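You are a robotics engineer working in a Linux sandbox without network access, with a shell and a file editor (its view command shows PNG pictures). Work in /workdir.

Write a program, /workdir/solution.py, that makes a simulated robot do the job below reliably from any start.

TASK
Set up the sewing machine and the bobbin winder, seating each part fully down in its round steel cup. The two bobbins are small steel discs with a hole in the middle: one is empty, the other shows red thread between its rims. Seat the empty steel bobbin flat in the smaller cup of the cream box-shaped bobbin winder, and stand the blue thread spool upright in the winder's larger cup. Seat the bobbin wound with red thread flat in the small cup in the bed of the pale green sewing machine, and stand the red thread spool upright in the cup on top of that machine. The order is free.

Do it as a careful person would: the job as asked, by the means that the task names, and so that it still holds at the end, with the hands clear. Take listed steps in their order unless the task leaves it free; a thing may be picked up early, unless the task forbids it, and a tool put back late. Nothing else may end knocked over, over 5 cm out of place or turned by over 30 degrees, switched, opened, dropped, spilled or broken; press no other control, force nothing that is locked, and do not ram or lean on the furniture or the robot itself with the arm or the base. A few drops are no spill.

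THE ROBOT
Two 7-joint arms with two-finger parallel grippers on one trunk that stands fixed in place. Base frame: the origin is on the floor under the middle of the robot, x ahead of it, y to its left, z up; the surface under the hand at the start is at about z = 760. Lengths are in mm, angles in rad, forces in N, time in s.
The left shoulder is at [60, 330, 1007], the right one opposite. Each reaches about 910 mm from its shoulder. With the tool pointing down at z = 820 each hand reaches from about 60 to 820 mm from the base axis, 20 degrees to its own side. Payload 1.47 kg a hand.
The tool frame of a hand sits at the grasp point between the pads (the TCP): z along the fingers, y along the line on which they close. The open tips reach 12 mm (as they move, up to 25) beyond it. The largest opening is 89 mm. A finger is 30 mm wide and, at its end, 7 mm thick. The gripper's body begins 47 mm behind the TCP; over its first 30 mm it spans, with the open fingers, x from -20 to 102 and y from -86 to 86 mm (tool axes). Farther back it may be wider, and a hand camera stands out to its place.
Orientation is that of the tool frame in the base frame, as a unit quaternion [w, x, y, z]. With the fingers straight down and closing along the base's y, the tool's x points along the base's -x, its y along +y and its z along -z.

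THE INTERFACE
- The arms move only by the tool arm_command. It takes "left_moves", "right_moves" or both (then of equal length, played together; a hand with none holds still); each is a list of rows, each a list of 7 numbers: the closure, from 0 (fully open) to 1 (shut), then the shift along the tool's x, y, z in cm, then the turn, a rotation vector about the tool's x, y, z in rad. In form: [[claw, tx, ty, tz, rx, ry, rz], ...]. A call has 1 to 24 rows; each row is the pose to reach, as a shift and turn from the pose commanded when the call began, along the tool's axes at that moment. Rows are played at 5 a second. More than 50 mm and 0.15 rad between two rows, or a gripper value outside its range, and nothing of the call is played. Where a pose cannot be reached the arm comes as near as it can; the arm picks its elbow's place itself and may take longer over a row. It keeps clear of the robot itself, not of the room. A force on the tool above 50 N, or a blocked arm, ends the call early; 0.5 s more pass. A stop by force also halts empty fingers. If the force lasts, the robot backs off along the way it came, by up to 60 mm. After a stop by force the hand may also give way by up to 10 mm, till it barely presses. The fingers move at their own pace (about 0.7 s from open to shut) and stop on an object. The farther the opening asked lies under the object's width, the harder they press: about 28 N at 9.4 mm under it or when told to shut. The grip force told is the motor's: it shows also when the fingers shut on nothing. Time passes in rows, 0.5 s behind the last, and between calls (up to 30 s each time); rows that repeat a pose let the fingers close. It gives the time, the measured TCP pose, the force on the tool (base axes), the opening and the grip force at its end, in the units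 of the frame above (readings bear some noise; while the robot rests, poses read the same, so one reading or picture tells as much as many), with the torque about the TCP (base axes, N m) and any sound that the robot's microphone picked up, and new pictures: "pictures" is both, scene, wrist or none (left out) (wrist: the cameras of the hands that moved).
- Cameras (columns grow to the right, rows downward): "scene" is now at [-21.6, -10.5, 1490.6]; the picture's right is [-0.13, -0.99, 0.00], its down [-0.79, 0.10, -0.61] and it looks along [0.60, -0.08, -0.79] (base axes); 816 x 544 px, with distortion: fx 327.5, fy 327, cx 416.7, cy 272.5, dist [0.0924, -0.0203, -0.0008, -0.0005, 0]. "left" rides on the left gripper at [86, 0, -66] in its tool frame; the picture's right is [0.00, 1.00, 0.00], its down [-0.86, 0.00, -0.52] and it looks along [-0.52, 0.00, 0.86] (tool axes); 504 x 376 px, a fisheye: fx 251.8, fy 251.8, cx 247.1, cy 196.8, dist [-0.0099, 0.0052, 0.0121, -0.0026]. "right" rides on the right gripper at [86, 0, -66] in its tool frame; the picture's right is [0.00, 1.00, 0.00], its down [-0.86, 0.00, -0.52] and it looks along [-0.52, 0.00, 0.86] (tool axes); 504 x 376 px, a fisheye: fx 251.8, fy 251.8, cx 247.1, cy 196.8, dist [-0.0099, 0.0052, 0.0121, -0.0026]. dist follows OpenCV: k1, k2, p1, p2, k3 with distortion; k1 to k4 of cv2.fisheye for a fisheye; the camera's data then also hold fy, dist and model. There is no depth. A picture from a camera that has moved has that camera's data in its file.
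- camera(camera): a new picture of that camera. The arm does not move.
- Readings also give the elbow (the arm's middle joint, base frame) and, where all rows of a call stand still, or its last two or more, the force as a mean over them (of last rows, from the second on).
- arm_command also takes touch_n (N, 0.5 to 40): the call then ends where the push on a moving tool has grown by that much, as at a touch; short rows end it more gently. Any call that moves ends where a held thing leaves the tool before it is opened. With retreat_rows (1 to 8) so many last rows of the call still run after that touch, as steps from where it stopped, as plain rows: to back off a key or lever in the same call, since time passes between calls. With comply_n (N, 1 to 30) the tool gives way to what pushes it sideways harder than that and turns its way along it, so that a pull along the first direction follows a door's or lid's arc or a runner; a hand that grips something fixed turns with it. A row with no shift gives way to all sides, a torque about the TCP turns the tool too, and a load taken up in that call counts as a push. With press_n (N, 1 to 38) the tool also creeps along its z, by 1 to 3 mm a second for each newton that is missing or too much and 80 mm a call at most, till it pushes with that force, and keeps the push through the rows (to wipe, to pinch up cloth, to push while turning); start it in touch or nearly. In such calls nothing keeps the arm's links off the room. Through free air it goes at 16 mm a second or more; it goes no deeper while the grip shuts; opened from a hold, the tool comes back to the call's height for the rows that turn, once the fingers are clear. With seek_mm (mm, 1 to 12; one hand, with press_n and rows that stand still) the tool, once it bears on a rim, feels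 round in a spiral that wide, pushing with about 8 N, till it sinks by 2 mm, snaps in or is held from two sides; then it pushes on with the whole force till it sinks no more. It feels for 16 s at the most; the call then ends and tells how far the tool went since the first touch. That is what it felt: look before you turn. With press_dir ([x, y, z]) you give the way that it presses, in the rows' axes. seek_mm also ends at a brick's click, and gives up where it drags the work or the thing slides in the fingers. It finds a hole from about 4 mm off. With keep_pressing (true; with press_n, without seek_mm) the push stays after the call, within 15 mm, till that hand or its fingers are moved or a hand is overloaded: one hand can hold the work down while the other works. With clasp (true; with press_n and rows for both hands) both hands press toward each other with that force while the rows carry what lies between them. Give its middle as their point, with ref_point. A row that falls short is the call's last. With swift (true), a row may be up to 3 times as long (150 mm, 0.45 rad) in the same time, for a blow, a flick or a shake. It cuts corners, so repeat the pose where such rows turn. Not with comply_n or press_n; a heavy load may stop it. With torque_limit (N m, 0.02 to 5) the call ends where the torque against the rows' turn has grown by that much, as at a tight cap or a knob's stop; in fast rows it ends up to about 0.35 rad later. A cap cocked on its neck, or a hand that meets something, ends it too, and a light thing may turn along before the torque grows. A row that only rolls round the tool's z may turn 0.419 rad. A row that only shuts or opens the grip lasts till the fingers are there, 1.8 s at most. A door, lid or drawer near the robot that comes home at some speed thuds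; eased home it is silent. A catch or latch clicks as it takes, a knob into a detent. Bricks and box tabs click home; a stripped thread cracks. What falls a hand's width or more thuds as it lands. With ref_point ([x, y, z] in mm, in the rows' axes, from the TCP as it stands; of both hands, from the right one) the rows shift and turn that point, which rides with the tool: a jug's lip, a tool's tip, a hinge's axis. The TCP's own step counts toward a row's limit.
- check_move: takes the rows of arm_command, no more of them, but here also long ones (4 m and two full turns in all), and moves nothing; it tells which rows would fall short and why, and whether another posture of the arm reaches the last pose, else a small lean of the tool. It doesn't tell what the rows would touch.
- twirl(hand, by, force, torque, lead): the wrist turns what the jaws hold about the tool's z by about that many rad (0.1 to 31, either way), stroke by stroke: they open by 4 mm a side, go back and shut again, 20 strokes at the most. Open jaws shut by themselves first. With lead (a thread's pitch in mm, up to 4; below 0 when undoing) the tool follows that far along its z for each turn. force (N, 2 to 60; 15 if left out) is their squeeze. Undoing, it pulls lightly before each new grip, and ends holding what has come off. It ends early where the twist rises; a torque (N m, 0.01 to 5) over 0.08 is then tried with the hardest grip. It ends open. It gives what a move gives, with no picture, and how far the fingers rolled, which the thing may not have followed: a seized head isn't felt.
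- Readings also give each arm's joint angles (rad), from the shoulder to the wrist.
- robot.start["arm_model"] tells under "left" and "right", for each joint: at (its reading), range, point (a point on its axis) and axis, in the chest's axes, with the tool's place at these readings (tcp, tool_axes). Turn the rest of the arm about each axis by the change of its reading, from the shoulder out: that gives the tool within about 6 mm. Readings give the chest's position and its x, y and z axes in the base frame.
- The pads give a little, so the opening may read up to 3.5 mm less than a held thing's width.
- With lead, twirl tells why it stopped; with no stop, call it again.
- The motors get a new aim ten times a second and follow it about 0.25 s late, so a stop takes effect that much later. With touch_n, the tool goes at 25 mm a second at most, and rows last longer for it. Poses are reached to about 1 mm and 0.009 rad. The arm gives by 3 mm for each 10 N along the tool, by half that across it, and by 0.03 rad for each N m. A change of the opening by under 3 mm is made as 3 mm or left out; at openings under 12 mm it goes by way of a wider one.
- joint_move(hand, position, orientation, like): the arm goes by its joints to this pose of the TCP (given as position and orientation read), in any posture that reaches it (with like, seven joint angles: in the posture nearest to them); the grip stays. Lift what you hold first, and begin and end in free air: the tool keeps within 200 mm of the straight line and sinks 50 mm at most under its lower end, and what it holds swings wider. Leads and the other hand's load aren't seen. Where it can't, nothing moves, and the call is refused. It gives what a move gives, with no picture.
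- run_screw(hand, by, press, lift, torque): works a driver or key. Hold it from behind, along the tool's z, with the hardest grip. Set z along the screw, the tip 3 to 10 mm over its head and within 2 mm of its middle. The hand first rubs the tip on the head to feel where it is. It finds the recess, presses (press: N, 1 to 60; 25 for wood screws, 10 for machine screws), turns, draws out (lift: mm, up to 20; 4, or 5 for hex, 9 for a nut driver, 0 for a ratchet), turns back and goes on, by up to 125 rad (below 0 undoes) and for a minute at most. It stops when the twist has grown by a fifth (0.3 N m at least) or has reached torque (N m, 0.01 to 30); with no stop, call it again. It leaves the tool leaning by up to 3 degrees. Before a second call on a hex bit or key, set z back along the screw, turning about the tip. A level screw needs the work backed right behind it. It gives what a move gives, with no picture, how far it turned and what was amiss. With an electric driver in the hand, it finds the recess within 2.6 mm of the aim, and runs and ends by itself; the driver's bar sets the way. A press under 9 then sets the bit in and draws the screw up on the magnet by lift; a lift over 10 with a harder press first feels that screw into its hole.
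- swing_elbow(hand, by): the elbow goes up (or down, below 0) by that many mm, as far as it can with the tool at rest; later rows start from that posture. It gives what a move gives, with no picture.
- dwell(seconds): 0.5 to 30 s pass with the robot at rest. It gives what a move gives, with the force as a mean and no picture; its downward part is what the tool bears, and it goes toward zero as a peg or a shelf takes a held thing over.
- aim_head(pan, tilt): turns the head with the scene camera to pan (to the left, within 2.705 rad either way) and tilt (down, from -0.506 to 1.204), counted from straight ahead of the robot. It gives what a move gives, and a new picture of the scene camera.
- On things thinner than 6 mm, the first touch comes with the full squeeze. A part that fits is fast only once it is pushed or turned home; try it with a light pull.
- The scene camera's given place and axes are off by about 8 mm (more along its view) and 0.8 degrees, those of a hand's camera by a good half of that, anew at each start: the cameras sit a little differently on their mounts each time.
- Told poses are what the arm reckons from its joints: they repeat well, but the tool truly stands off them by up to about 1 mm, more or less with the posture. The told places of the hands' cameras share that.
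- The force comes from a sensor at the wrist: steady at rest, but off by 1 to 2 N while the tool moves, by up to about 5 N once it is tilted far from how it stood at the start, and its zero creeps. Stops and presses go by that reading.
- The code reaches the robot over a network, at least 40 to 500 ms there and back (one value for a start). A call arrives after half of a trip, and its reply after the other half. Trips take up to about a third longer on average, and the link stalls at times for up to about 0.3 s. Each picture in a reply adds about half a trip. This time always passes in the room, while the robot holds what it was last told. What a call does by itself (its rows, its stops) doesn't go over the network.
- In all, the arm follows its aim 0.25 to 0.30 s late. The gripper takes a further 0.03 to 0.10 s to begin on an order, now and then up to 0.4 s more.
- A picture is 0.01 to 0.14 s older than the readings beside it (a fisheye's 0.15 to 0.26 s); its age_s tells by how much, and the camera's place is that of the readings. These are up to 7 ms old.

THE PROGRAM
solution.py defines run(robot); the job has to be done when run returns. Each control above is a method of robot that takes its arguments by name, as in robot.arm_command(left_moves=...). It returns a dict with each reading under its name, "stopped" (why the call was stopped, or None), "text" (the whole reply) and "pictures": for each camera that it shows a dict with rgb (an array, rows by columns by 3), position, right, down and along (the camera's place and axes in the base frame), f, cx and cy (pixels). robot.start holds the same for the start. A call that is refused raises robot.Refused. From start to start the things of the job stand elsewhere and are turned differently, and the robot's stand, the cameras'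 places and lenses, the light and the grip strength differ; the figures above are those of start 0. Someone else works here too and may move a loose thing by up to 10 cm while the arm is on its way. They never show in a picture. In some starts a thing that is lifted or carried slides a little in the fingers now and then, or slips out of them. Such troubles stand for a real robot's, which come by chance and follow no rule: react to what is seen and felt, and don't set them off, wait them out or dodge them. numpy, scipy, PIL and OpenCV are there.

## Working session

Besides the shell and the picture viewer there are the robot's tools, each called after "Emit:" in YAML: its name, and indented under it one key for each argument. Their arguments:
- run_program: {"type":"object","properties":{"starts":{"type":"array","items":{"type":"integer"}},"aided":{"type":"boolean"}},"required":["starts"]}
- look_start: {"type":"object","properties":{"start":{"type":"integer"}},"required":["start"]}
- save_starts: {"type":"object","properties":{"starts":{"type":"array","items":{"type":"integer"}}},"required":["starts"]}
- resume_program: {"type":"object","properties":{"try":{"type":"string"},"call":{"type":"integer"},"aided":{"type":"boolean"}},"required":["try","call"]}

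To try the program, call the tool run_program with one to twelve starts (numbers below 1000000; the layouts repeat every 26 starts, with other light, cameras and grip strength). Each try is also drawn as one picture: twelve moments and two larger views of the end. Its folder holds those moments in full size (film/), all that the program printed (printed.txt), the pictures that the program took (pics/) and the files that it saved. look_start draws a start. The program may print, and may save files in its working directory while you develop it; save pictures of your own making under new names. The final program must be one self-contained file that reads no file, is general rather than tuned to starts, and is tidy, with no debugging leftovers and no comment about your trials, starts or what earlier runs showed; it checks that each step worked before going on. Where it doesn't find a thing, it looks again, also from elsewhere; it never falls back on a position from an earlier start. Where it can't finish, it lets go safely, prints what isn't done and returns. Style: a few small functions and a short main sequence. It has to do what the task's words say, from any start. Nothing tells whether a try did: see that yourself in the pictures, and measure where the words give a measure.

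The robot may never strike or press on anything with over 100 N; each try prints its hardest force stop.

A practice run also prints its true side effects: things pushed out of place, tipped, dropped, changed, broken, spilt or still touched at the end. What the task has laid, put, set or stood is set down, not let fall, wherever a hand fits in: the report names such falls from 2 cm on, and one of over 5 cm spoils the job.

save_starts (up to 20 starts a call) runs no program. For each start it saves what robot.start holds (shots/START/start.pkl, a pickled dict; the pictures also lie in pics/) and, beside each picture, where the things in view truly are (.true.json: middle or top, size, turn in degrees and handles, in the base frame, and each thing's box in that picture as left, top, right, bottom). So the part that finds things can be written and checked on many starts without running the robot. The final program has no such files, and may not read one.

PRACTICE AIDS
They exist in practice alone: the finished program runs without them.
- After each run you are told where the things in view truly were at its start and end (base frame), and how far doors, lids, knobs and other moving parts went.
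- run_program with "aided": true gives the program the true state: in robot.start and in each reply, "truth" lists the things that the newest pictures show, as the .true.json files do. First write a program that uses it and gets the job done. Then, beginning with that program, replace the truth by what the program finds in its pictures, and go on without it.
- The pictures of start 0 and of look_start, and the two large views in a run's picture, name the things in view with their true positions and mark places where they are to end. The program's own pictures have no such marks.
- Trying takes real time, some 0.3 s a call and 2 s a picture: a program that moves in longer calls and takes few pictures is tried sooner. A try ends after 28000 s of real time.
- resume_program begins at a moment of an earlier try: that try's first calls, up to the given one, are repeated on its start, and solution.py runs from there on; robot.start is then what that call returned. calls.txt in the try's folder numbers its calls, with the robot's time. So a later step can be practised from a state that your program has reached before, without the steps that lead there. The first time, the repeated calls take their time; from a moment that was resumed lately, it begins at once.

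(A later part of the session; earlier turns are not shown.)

View /workdir/dev/m0.png

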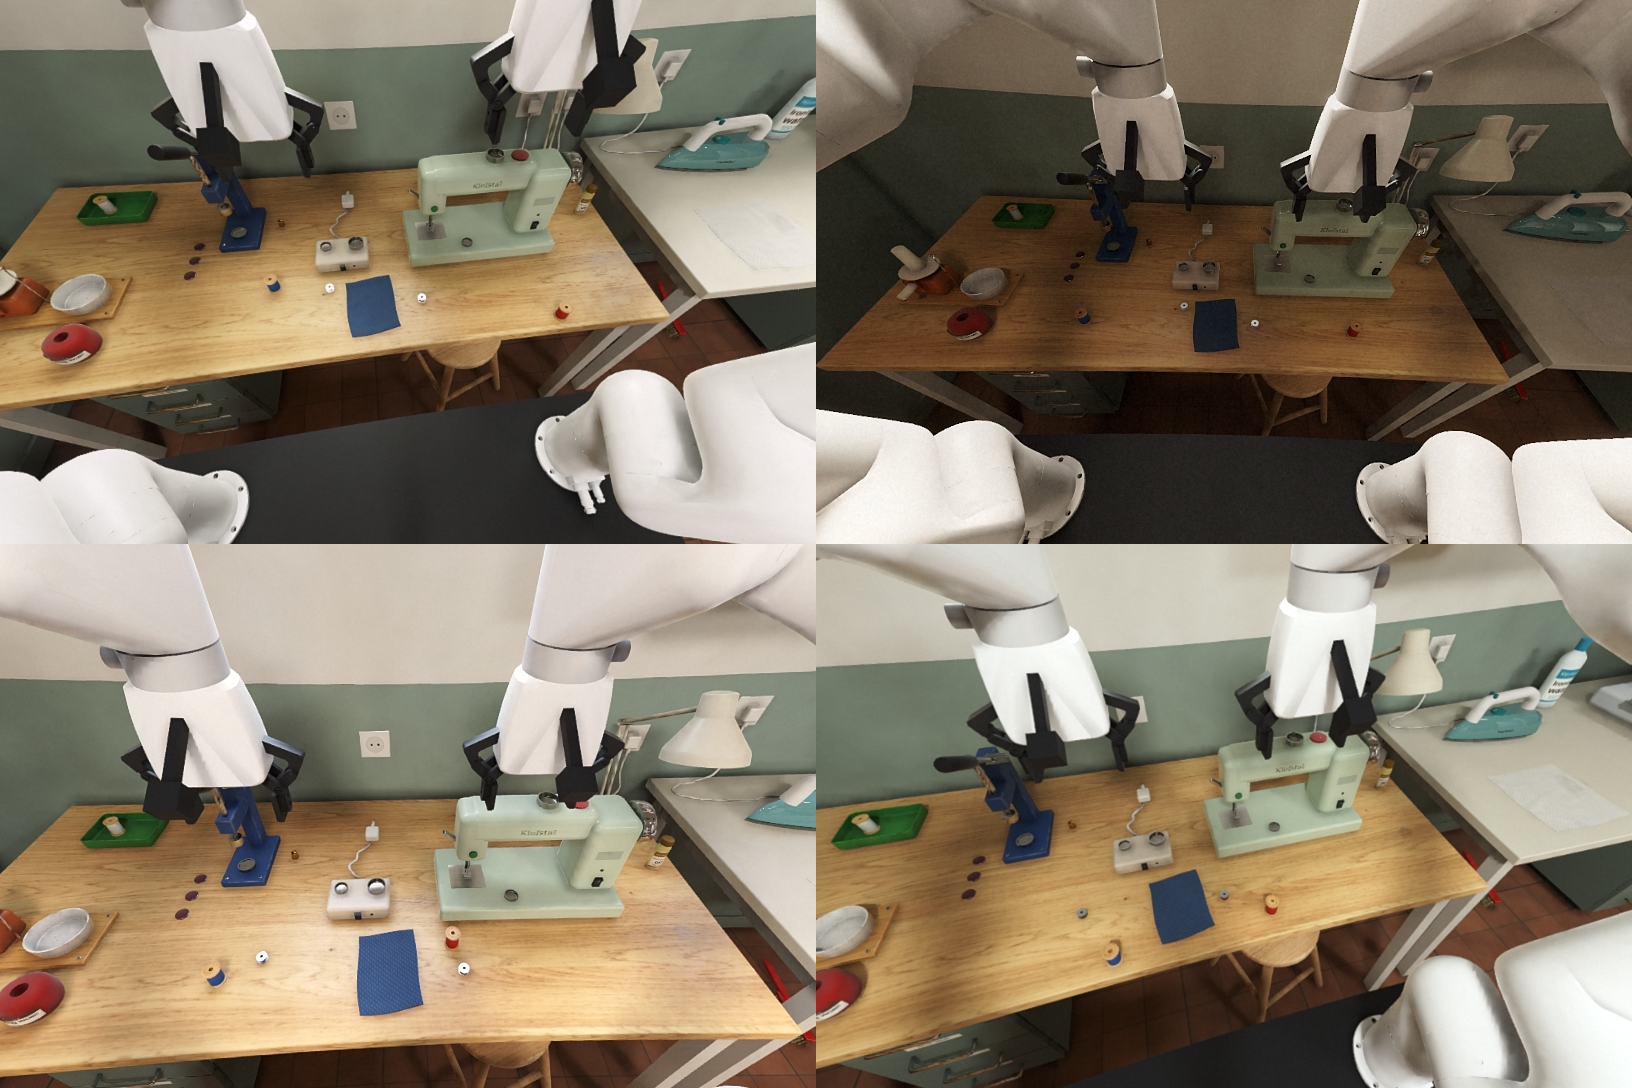

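View /workdir/dev/m4.png

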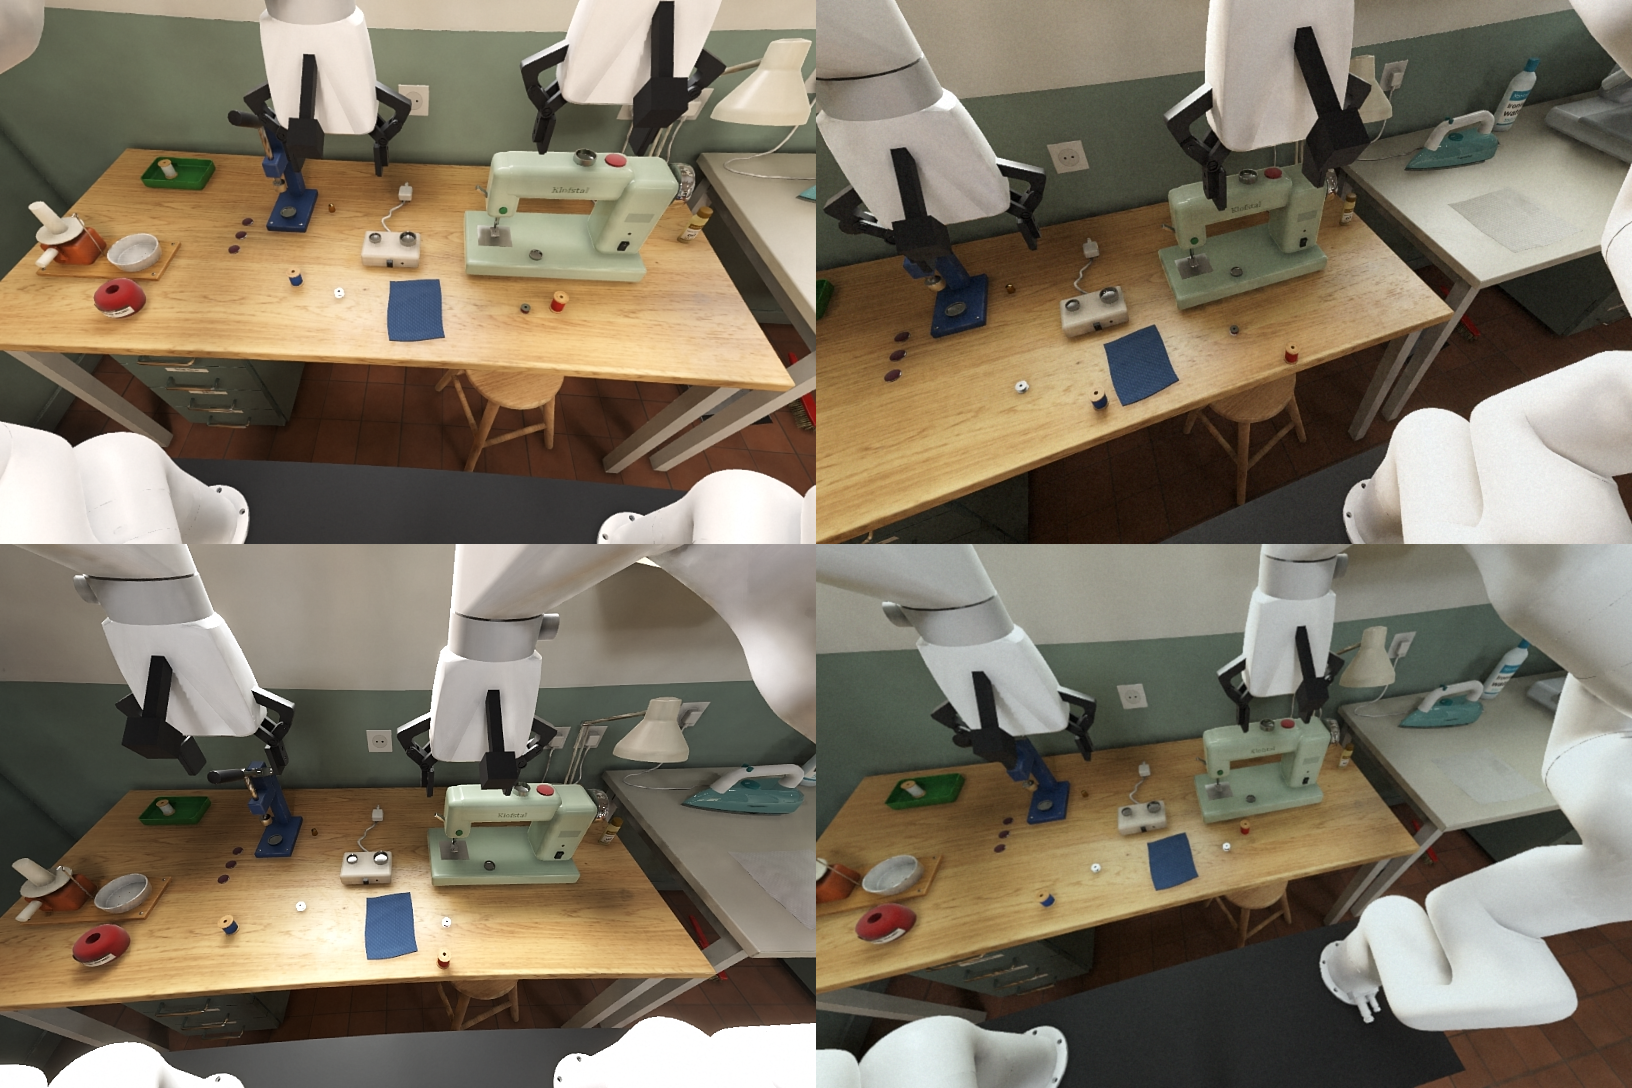

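View /workdir/dev/m12.png

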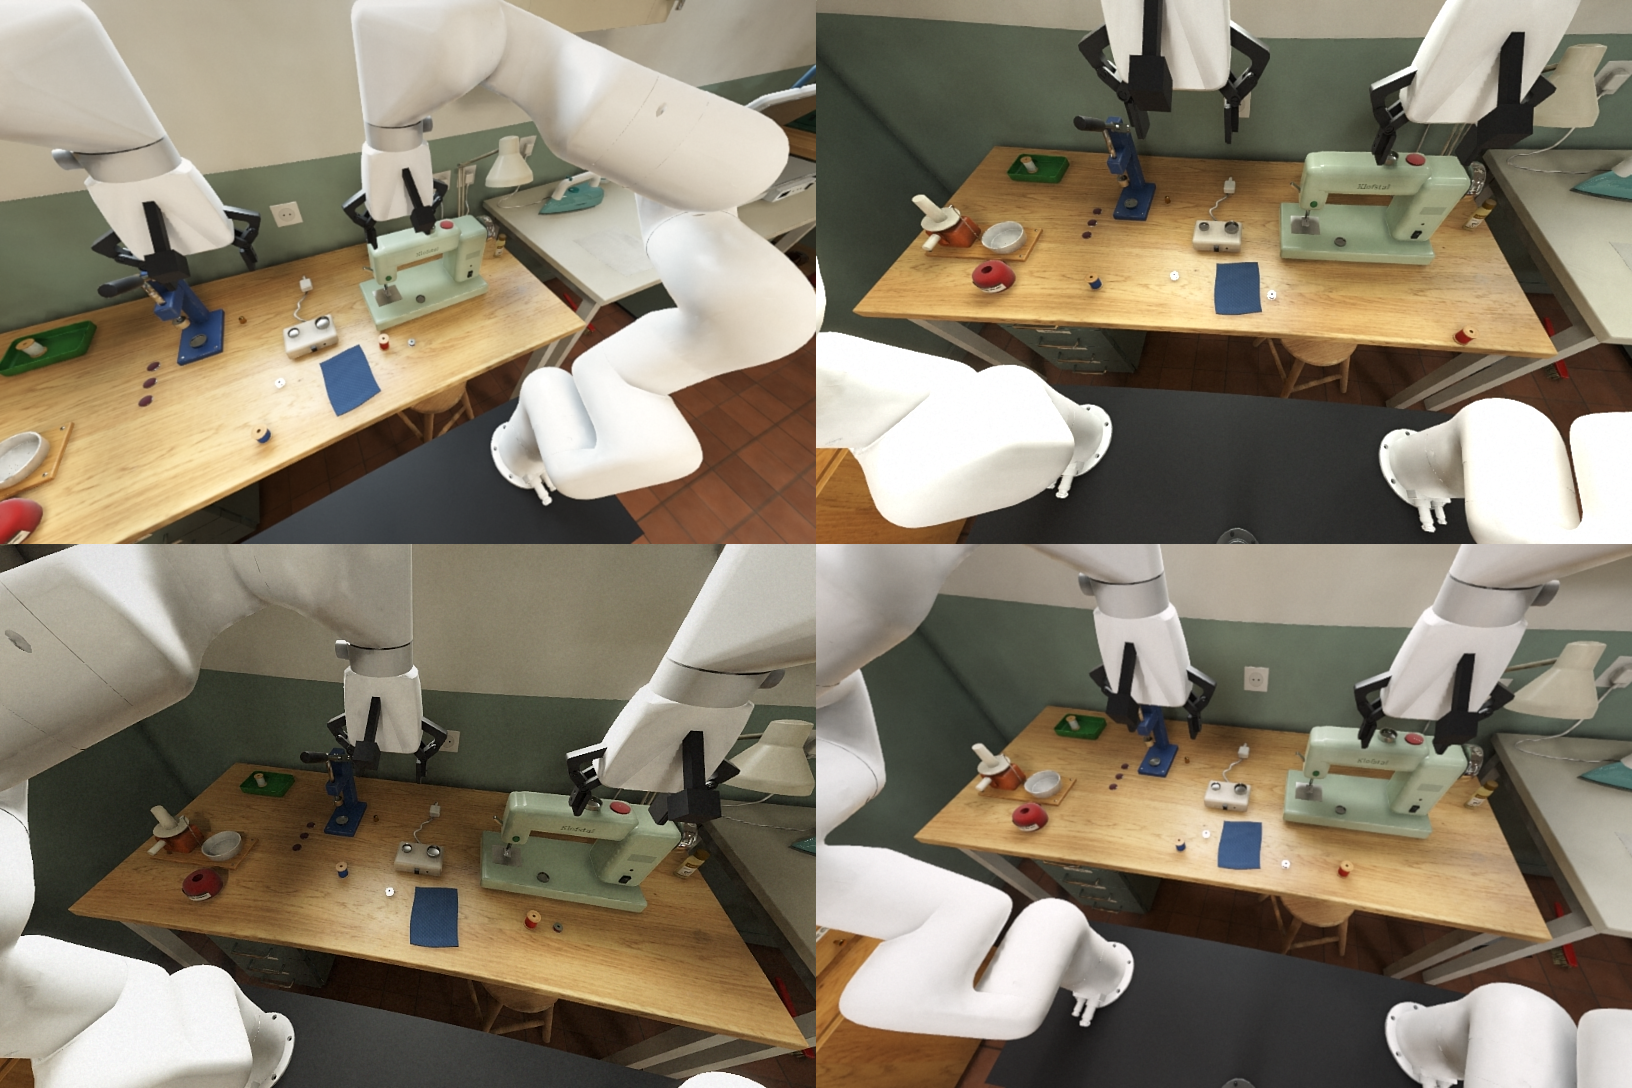

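```bash
cd /workdir; cat > dev/lib0.py <<'E'
import numpy as np, pickle, cv2
from scipy.spatial.transform import Rotation as Rot
DOWN=np.array([[-1.,0,0],[0,1,0],[0,0,-1]])
def ori(yaw=0,lean=0):
    # lean>0: fingers point forward (away from the robot)
    return Rot.from_euler('z',yaw,degrees=True).as_matrix()@Rot.from_euler('y',-lean,degrees=True).as_matrix()@DOWN
class Arm:
    def __init__(s,robot,side):
        s.robot=robot;s.side=side;s.claw=0.;s.take(robot.start);s.log=[]
    def take(s,r):
        s.r=r;s.p=np.array(r[s.side+'_position'],float);q=r[s.side+'_orientation']
        s.R=Rot.from_quat([q[1],q[2],q[3],q[0]]).as_matrix();s.gap=r[s.side+'_finger_gap'];s.f=np.array(r[s.side+'_ft_force'])
    def rows(s,p,R,step=40,claw=None):
        d=s.R.T@(np.array(p,float)-s.p);w=Rot.from_matrix(s.R.T@R).as_rotvec()
        n=int(max(1,np.ceil(np.linalg.norm(d)/step),np.ceil(np.linalg.norm(w)/0.13)))
        return [[s.claw,*(d*k/n/10),*(w*k/n)] for k in range(1,n+1)]
    def cmd(s,rows,**kw):
        r=s.robot.arm_command(**{s.side+'_moves':[[float(x) for x in a] for a in rows]},**kw);s.take(r);return r
    def go(s,p,R=None,step=40,**kw):
        R=s.R if R is None else R
        while True:
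            rows=s.rows(p,R,step)
            r=s.cmd(rows[:24],**kw)
            if r['stopped']: print('stopped',r['stopped'],s.p,s.f)
            if len(rows)<=24 or r['stopped']: return r
    def grip(s,c):
        s.claw=c;return s.cmd([[c,0,0,0,0,0,0]])
    def look(s,tag=''):
        r=s.robot.camera(camera=s.side);s.take(r)
        pic=r['pictures'][s.side]
        LOG.append(dict(tag=tag,side=s.side,p=s.p,R=s.R,gap=s.gap,pic=pic,truth=r.get('truth')))
        return pic
LOG=[]
def dump(): pickle.dump(LOG,open('log.pkl','wb'))
def truth(r):
    return {t['name']:np.array(t.get('centre',t.get('top'))) for t in r['truth']}
E
cat dev/lib0.py > solution.py; cat >> solution.py <<'E'
def run(robot):
    print(robot.start['truth'])
    T=truth(robot.start)
    L=Arm(robot,'left');R=Arm(robot,'right')
    b=T['bare steel bobbin'];c=T["bobbin winder's chuck"];c2=T["bobbin winder's spool cup"]
    r=L.go(b+[0,0,120],ori());print(r['text']);L.look()
    L.go(b+[0,0,50],ori());L.look()
    L.grip(0.6);L.look();print(L.gap)
    L.go(c+[0,0,120],ori());L.look()
    L.go(c+[0,0,50],ori());L.look()
    L.go(c2+[0,0,50],ori());L.look()
    L.go(c2+[0,0,80],ori(0,-25));L.look()
    L.go(T['blue thread spool']+[0,0,100],ori());L.look()
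    L.go([330,300,1100],ori())
    b=T['red bobbin'];c=T["sewing machine's bobbin cup"];c2=T["sewing machine's spool cup"]
    R.go(b+[0,0,120],ori());R.look()
    R.go(b+[0,0,50],ori());R.look()
    R.go(c+[-100,0,100],ori(0,25));R.look()
    R.go(c+[-30,0,50],ori(0,30));R.look()
    r=robot.camera(camera='scene')
    R.go(c+[-150,0,100],ori(0,25))
    R.go(c2+[-200,0,100],ori(0,0));R.look()
    R.go(c2+[0,0,80],ori(0,0));r=R.look();print(R.r['text'])
    dump()
E
```

```text
(no output)
```

Emit:
run_program:
  starts: [0]
  aided: true

```text
start 0: the program crashed; ended at 3 s after 2 calls; force stops 0; side effects: none; picture: runs/003_start0/film.png
truly, at the start (base frame, mm): bare steel bobbin middle [495.0, 136.0, 766.0], turned 67.0 degrees; bobbin winder's chuck top [605.0, 140.0, 804.0], turned -90.0 degrees; blue thread spool middle [516.0, 274.0, 781.0], turned -16.0 degrees; bobbin winder's spool cup top [605.0, 60.0, 803.0], turned -90.0 degrees; red bobbin middle [432.0, -97.0, 766.0], turned -134.0 degrees; sewing machine's bobbin cup top [564.0, -240.0, 813.0], turned -90.0 degrees; red thread spool middle [340.0, -429.0, 781.0], turned -85.0 degrees; sewing machine's spool cup top [626.0, -290.0, 1028.0], turned -90.0 degrees; button press lever middle [629.0, 348.0, 1082.0], turned to 0.0 degrees (shut 0.0, open 66.0); sewing machine sew key middle [586.0, -148.0, 925.0], slid to -0.0 (shut 0.0, open 2.0); sewing machine foot lifter middle [626.0, -102.0, 943.0], turned to 40.0 degrees (shut 0.0, open 40.0)
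truly, at the end (base frame, mm): bare steel bobbin middle [495.0, 136.0, 766.0], turned 67.0 degrees; bobbin winder's chuck top [605.0, 140.0, 804.0], turned -90.0 degrees; blue thread spool middle [516.0, 274.0, 781.0], turned -16.0 degrees; bobbin winder's spool cup top [605.0, 60.0, 803.0], turned -90.0 degrees; red bobbin middle [432.0, -97.0, 766.0], turned -134.0 degrees; sewing machine's bobbin cup top [564.0, -240.0, 813.0], turned -90.0 degrees; red thread spool middle [340.0, -429.0, 781.0], turned -85.0 degrees; sewing machine's spool cup top [626.0, -290.0, 1028.0], turned -90.0 degrees; bobbin winder switch middle [547.0, 100.0, 780.0], turned to -7.0 degrees (shut -7.0, open 7.0); bobbin winder spindle middle [605.0, 140.0, 804.0], turned to -0.0 degrees (shut 0.0, open 90.0); bobbin winder middle [595.0, 100.0, 787.0], turned -90.0 degrees; denim patch middle [432.0, 32.0, 763.0], its own corners [[519.0, -20.0, 763.0], [505.0, 97.0, 765.0], [348.0, 82.0, 763.0], [362.0, -35.0, 763.0]], 100% lying open; sewing machine foot lifter middle [626.0, -102.0, 943.0], turned to 40.0 degrees (shut 0.0, open 40.0); bobbin winder cord middle [748.0, 102.0, 775.0]; sewing machine sew key middle [586.0, -148.0, 925.0], slid to -0.0 (shut 0.0, open 2.0); sewing machine needle bar middle [614.0, -148.0, 880.0], slid to 0.3 (shut 0.0, open 15.0)
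truly, parts that move: button press lever turns from 0 (shut) to 66 (open) degrees: 0 at the start, 0 to 0 on the way, 0 at the end; sewing machine sew key slides from 0 (shut) to 2 (open) mm: -0 at the start, -0 to -0 on the way, -0 at the end; sewing machine foot lifter turns from 0 (shut) to 40 (open) degrees: 40 at the start, 40 to 40 on the way, 40 at the end; bobbin winder switch turns from -7 (shut) to 7 (open) degrees: -7 at the start, -7 to -7 on the way, -7 at the end; bobbin winder spindle turns from 0 (shut) to 90 (open) degrees: -0 at the start, -0 to -0 on the way, -0 at the end; sewing machine needle bar slides from 0 (shut) to 15 (open) mm: 0.3 at the start, 0.3 to 0.3 on the way, 0.3 at the end
's bobbin cup", 'top': [564.0, -240.0, 813.0], 'size': [25.0, 25.0], 'yaw': -90.0}, {'name': 'red thread spool', 'centre': [340.0, -429.0, 781.0], 'size': [32.0, 32.0, 42.0], 'yaw': -85.0, 'tilt': 0, 'foot_top_z': [760.0, 802.0]}, {'name': "sewing machine's spool cup", 'top': [626.0, -290.0, 1028.0], 'size': [36.0, 36.0], 'yaw': -90.0}, {'name': 'button press lever', 'centre': [629.0, 348.0, 1082.0], 'handles': [[591.0, 348.0, 1106.0]], 'moves': 'turns', 'axis': [0.0, -1.0, 0.0], 'pivot': [759.0, 380.0, 999.0], 'now': 0.0, 'shut_open': [0.0, 66.0]}, {'name': 'sewing machine sew key', 'centre': [586.0, -148.0, 925.0], 'handles': [[584.0, -148.0, 925.0]], 'moves': 'slides', 'axis': [1.0, 0.0, 0.0], 'now': -0.0, 'shut_open': [0.0, 2.0]}, {'name': 'sewing machine foot lifter', 'centre': [626.0, -102.0, 943.0], 'handles': [[626.0, -96.0, 948.0]], 'moves': 'turns', 'axis': [1.0, 0.0, 0.0], 'pivot': [626.0, -118.0, 930.0], 'now': 40.0, 'shut_open': [0.0, 40.0]}]
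time: 2.5
left_position: [495.5, 136.2, 886.2]
left_orientation: [-0.001, -0.001, 1.0, 0.0]
left_ft_force: [-0.1, -0.2, 0.1]
left_ft_torque: [0.02, -0.03, 0.0]
left_finger_gap: 88.8
left_grip_force: 0.1
left_joint angles: [0.696, 0.127, -0.284, 2.138, 0.047, 0.883, -2.756]
left_elbow: [136.0, 286.1, 1291.1]
right_position: [334.1, -203.2, 1271.3]
right_orientation: [0.0, 0.0, 1.0, 0.0]
right_ft_force: [0.1, -0.1, 0.1]
right_ft_torque: [0.01, 0.01, 0.0]
right_finger_gap: 88.8
right_grip_force: 0.1
right_joint angles: [1.225, -0.417, -0.476, 1.461, -0.211, 2.047, -2.454]
right_elbow: [56.9, -409.8, 1294.1]
left joints allow a turn about the tool's z of: [0.175, -6.283]
chest position: [0.0, -0.1, 1006.9]
chest axes: [[1.0, 0.0, 0.0], [0.0, 1.0, 0.0], [0.0, 0.0, 1.0]]
head pan, tilt: [-0.131, 0.915]
Traceback (most recent call last):
  File "solution.py", line 42, in run
    r=L.go(b+[0,0,120],ori());print(r['text']);L.look()
                                               ~~~~~~^^
  File "solution.py", line 29, in look
    r=s.robot.camera(camera=s.side);s.take(r)
                                    ~~~~~~^^^
  File "solution.py", line 11, in take
    s.r=r;s.p=np.array(r[s.side+'_position'],float);q=r[s.side+'_orientation']
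                       ~^^^^^^^^^^^^^^^^^^^^
KeyError: 'left_position'
```

```bash
cd /workdir; sed -i 's/r=s.robot.camera(camera=s.side);s.take(r)/r=s.robot.camera(camera=s.side)/' dev/lib0.py solution.py; sed -i "s/    print(robot.start\['truth'\])//" solution.py
```

```text
(no output)
```

Emit:
run_program:
  starts: [0]
  aided: true

```text
start 0: the program ran to its end; ended at 32 s after 31 calls; force stops 0; side effects: none; picture: runs/004_start0/film.png
truly, at the start (base frame, mm): bare steel bobbin middle [495.0, 136.0, 766.0], turned 67.0 degrees; bobbin winder's chuck top [605.0, 140.0, 804.0], turned -90.0 degrees; blue thread spool middle [516.0, 274.0, 781.0], turned -16.0 degrees; bobbin winder's spool cup top [605.0, 60.0, 803.0], turned -90.0 degrees; red bobbin middle [432.0, -97.0, 766.0], turned -134.0 degrees; sewing machine's bobbin cup top [564.0, -240.0, 813.0], turned -90.0 degrees; red thread spool middle [340.0, -429.0, 781.0], turned -85.0 degrees; sewing machine's spool cup top [626.0, -290.0, 1028.0], turned -90.0 degrees; button press lever middle [629.0, 348.0, 1082.0], turned to 0.0 degrees (shut 0.0, open 66.0); sewing machine sew key middle [586.0, -148.0, 925.0], slid to -0.0 (shut 0.0, open 2.0); sewing machine foot lifter middle [626.0, -102.0, 943.0], turned to 40.0 degrees (shut 0.0, open 40.0)
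truly, at the end (base frame, mm): bare steel bobbin middle [495.0, 136.0, 766.0], turned 67.0 degrees; bobbin winder's chuck top [605.0, 140.0, 804.0], turned -90.0 degrees; blue thread spool middle [516.0, 274.0, 781.0], turned -16.0 degrees; bobbin winder's spool cup top [605.0, 60.0, 803.0], turned -90.0 degrees; red bobbin middle [432.0, -97.0, 766.0], turned -134.0 degrees; sewing machine's bobbin cup top [564.0, -240.0, 813.0], turned -90.0 degrees; red thread spool middle [340.0, -429.0, 781.0], turned -85.0 degrees; sewing machine's spool cup top [626.0, -290.0, 1028.0], turned -90.0 degrees; sewing machine middle [626.0, -280.0, 899.0], turned -90.0 degrees; sewing machine sew key middle [586.0, -148.0, 925.0], slid to -0.0 (shut 0.0, open 2.0); sewing machine hand wheel middle [626.0, -486.0, 970.0], turned to -0.0 degrees (shut 0.0, open 180.0); sewing machine foot lifter middle [626.0, -102.0, 943.0], turned to 40.0 degrees (shut 0.0, open 40.0); sewing machine needle bar middle [614.0, -148.0, 880.0], slid to 0.3 (shut 0.0, open 15.0); sewing machine presser foot middle [628.0, -148.0, 852.0], slid to 16.0 (shut 0.0, open 16.0); sewing machine switch middle [568.0, -420.0, 850.0], turned to -7.0 degrees (shut -7.0, open 7.0); button press lever middle [629.0, 348.0, 1082.0], turned to 0.0 degrees (shut 0.0, open 66.0)
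truly, parts that move: button press lever turns from 0 (shut) to 66 (open) degrees: 0 at the start, 0 to 0 on the way, 0 at the end; sewing machine sew key slides from 0 (shut) to 2 (open) mm: -0 at the start, -0 to -0 on the way, -0 at the end; sewing machine foot lifter turns from 0 (shut) to 40 (open) degrees: 40 at the start, 40 to 40 on the way, 40 at the end; bobbin winder switch turns from -7 (shut) to 7 (open) degrees: -7 at the start, -7 to -7 on the way, -7 at the end; bobbin winder spindle turns from 0 (shut) to 90 (open) degrees: -0 at the start, -0 to -0 on the way, -0 at the end; sewing machine needle bar slides from 0 (shut) to 15 (open) mm: 0.3 at the start, 0.3 to 0.3 on the way, 0.3 at the end; button press ram slides from 0 (shut) to 76 (open) mm: 0 at the start, 0 to 0 on the way, 0 at the end; sewing machine presser foot slides from 0 (shut) to 16 (open) mm: 16 at the start, 16 to 16 on the way, 16 at the end
time: 2.5
left_position: [495.5, 135.7, 886.0]
left_orientation: [-0.001, -0.001, 1.0, 0.0]
left_ft_force: [0.0, -0.1, 0.1]
left_ft_torque: [0.01, -0.01, 0.0]
left_finger_gap: 88.8
left_grip_force: 0.1
left_joint angles: [0.696, 0.127, -0.283, 2.138, 0.047, 0.883, -2.756]
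left_elbow: [136.0, 285.1, 1291.1]
right_position: [334.1, -203.2, 1271.3]
right_orientation: [0.0, 0.0, 1.0, 0.0]
right_ft_force: [0.1, -0.1, 0.1]
right_ft_torque: [0.02, 0.02, 0.0]
right_finger_gap: 88.8
right_grip_force: 0.1
right_joint angles: [1.225, -0.417, -0.476, 1.461, -0.211, 2.047, -2.454]
right_elbow: [56.9, -409.8, 1294.1]
left joints allow a turn about the tool's z of: [0.175, -6.283]
chest position: [0.0, -0.1, 1006.9]
chest axes: [[1.0, 0.0, 0.0], [0.0, 1.0, 0.0], [0.0, 0.0, 1.0]]
head pan, tilt: [-0.131, 0.915]
35.6
time: 31.6
left_position: [330.9, 299.5, 1100.1]
left_orientation: [0.001, -0.002, 1.0, 0.002]
left_ft_force: [0.0, -0.2, 0.0]
left_ft_torque: [0.03, 0.0, 0.0]
left_finger_gap: 35.6
left_grip_force: 0.0
left_joint angles: [0.478, -0.714, -0.229, 2.248, -0.152, 1.595, -2.836]
left_elbow: [-71.0, 410.9, 1262.0]
right_position: [625.9, -291.1, 1106.8]
right_orientation: [-0.002, 0.001, 1.0, 0.0]
right_ft_force: [0.3, 0.0, 0.2]
right_ft_torque: [0.0, 0.05, 0.0]
right_finger_gap: 88.8
right_grip_force: 0.1
right_joint angles: [2.494, -0.611, -1.943, 1.136, -0.569, 1.731, -2.761]
right_elbow: [236.1, -402.0, 1236.0]
right joints allow a turn about the tool's z of: [5.934, -0.349]
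chest position: [0.0, -0.1, 1006.9]
chest axes: [[1.0, 0.0, 0.0], [0.0, 1.0, 0.0], [0.0, 0.0, 1.0]]
head pan, tilt: [-0.131, 0.915]
```

```bash
cd /workdir; ls -R runs/004_start0 | head -100; cat runs/004_start0/calls.txt | head -20; ls; cat > dev/grid.py <<'E'
import sys,cv2,numpy as np
def grid(files,out,cols=3,scale=1.0):
    ims=[cv2.imread(f) if isinstance(f,str) else f for f in files]
    h=max(i.shape[0] for i in ims);w=max(i.shape[1] for i in ims)
    ims=[cv2.copyMakeBorder(i,0,h-i.shape[0],0,w-i.shape[1],0) for i in ims]
    while len(ims)%cols: ims.append(np.zeros_like(ims[0]))
    g=np.vstack([np.hstack(ims[k:k+cols]) for k in range(0,len(ims),cols)])
    if scale!=1: g=cv2.resize(g,None,fx=scale,fy=scale,interpolation=cv2.INTER_CUBIC)
    cv2.imwrite(out,g)
if __name__=='__main__':
    grid(sys.argv[4:],sys.argv[1],int(sys.argv[2]),float(sys.argv[3]))
E
python3 dev/grid.py dev/a.png 3 1 $(ls runs/004_start0/pics/*left.png | tail -8); python3 dev/grid.py dev/b.png 3 1 $(ls runs/004_start0/pics/*right.png | tail -6)
```

```text
runs/004_start0:
calls.txt
film
film.png
log.pkl
pics
printed.txt
solution.py

runs/004_start0/film:
00_0s.png
01_5s.png
02_5s.png
03_11s.png
04_11s.png
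05_20s.png
06_20s.png
07_25s.png
08_25s.png
09_32s.png
10_32s.png
11_32s.png

runs/004_start0/pics:
000_left.json
000_left.png
000_right.json
000_right.png
000_scene.json
000_scene.png
002_left.json
002_left.png
004_left.json
004_left.png
007_left.json
007_left.png
009_left.json
009_left.png
011_left.json
011_left.png
013_left.json
013_left.png
016_left.json
016_left.png
018_left.json
018_left.png
022_right.json
022_right.png
024_right.json
024_right.png
026_right.json
026_right.png
028_right.json
028_right.png
029_scene.json
029_scene.png
032_right.json
032_right.png
035_right.json
035_right.png
1 2.5 s arm_command
2 2.6 s camera
3 3.7 s arm_command
4 3.8 s camera
5 5.1 s arm_command
6 5.2 s camera
7 6.7 s arm_command
8 6.8 s camera
9 8.0 s arm_command
10 8.1 s camera
11 9.4 s arm_command
12 9.5 s camera
13 11.2 s arm_command
14 11.3 s camera
15 13.4 s arm_command
16 13.6 s camera
17 16.1 s arm_command
18 19.7 s arm_command
19 19.8 s camera
20 20.9 s arm_command
dev
pics
runs
shots
solution.py
start0
```

View /workdir/dev/a.png

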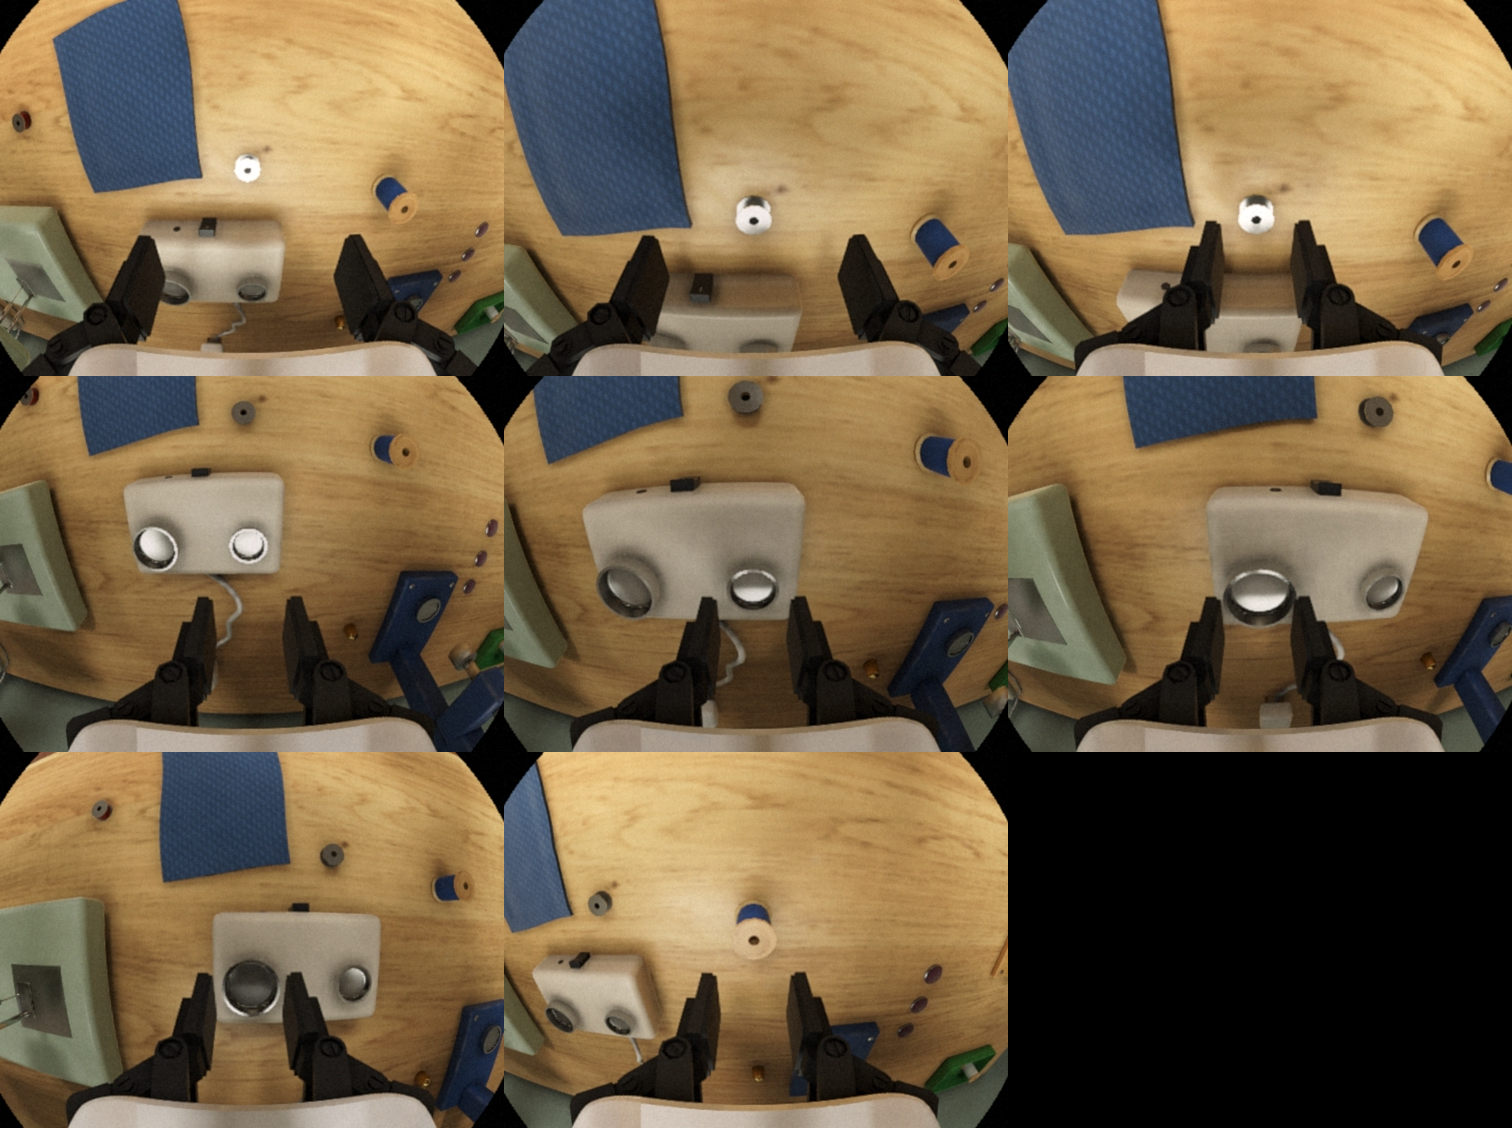

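View /workdir/dev/b.png

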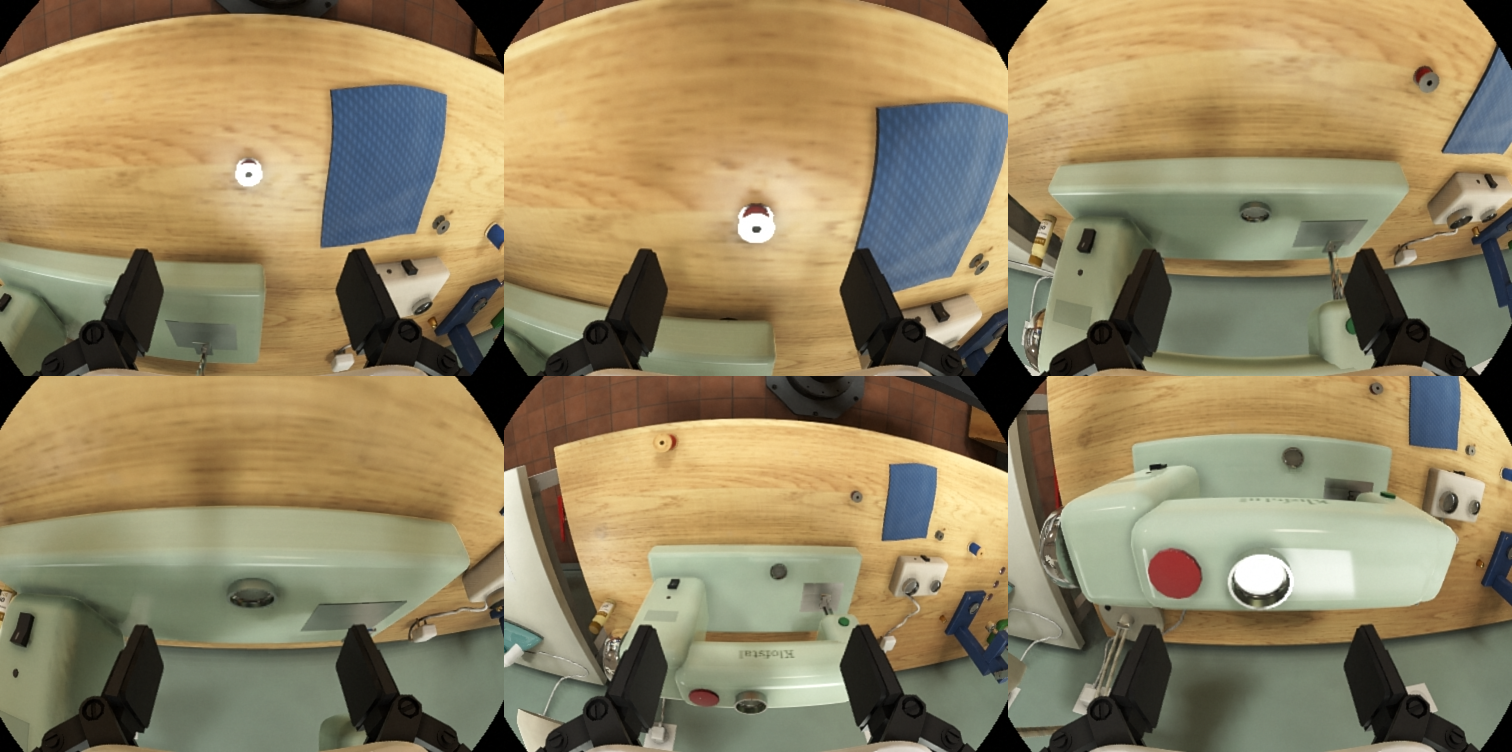

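```bash
cd /workdir; cat > dev/cam.py <<'E'
import numpy as np, cv2
def axes(pic): return np.array([pic['right'],pic['down'],pic['along']],float)
def project(pic,P):
    c=(np.asarray(P,float)-pic['position'])@axes(pic).T
    k=pic['dist']
    if pic['model']=='fisheye':
        r=np.hypot(c[...,0],c[...,1])+1e-9;t=np.arctan2(r,c[...,2]);t2=t*t
        s=t*(1+t2*(k[0]+t2*(k[1]+t2*(k[2]+t2*k[3]))))/r
        x,y=c[...,0]*s,c[...,1]*s
    else:
        a,b=c[...,0]/c[...,2],c[...,1]/c[...,2];r2=a*a+b*b;s=1+r2*(k[0]+r2*(k[1]+r2*k[4]))
        x=a*s+2*k[2]*a*b+k[3]*(r2+2*a*a);y=b*s+k[2]*(r2+2*b*b)+2*k[3]*a*b
    return np.stack([pic['cx']+pic['f']*x,pic['cy']+pic['fy']*y],-1)
def circle(c,r,n=60):
    a=np.linspace(0,2*np.pi,n);return np.asarray(c)+r*np.stack([np.cos(a),np.sin(a),0*a],-1)
def crop(pic,c,rings=(),half=40,z=6):
    u=project(pic,c);x0,y0=int(u[0])-half,int(u[1])-half
    im=cv2.copyMakeBorder(pic['rgb'][...,::-1],200,200,200,200,0)[y0+200:y0+200+2*half,x0+200:x0+200+2*half]
    im=cv2.resize(im,None,fx=z,fy=z,interpolation=cv2.INTER_CUBIC)
    for cc,r,col in rings:
        q=(project(pic,circle(cc,r))-[x0,y0]+.5)*z-.5
        for a in q: cv2.circle(im,tuple(int(round(v)) for v in a),1,col,-1)
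    return im
E
cat > dev/t1.py <<'E'
import pickle,sys;sys.path.insert(0,'dev')
from cam import *;from grid import grid
L=pickle.load(open('runs/004_start0/log.pkl','rb'))
ch=[605,140,804];ws=[605,60,803];mb=[564,-240,813];ms=[626,-290,1028]
ims=[]
for i,c,r in [(4,ch,12.5),(5,ch,12.5),(4,ws,18),(5,ws,18),(6,ws,18),(11,mb,12.5),(10,mb,12.5),(13,ms,18),(12,ms,18),(1,[495,136,772],10.5),(9,[432,-97,772],10.5),(7,[516,274,802],16)]:
    ims.append(crop(L[i]['pic'],c,[(c,r,(0,255,0))],half=45,z=4))
grid(ims,'dev/a.png',4)
E
python3 dev/t1.py
```

```text
(no output)
```

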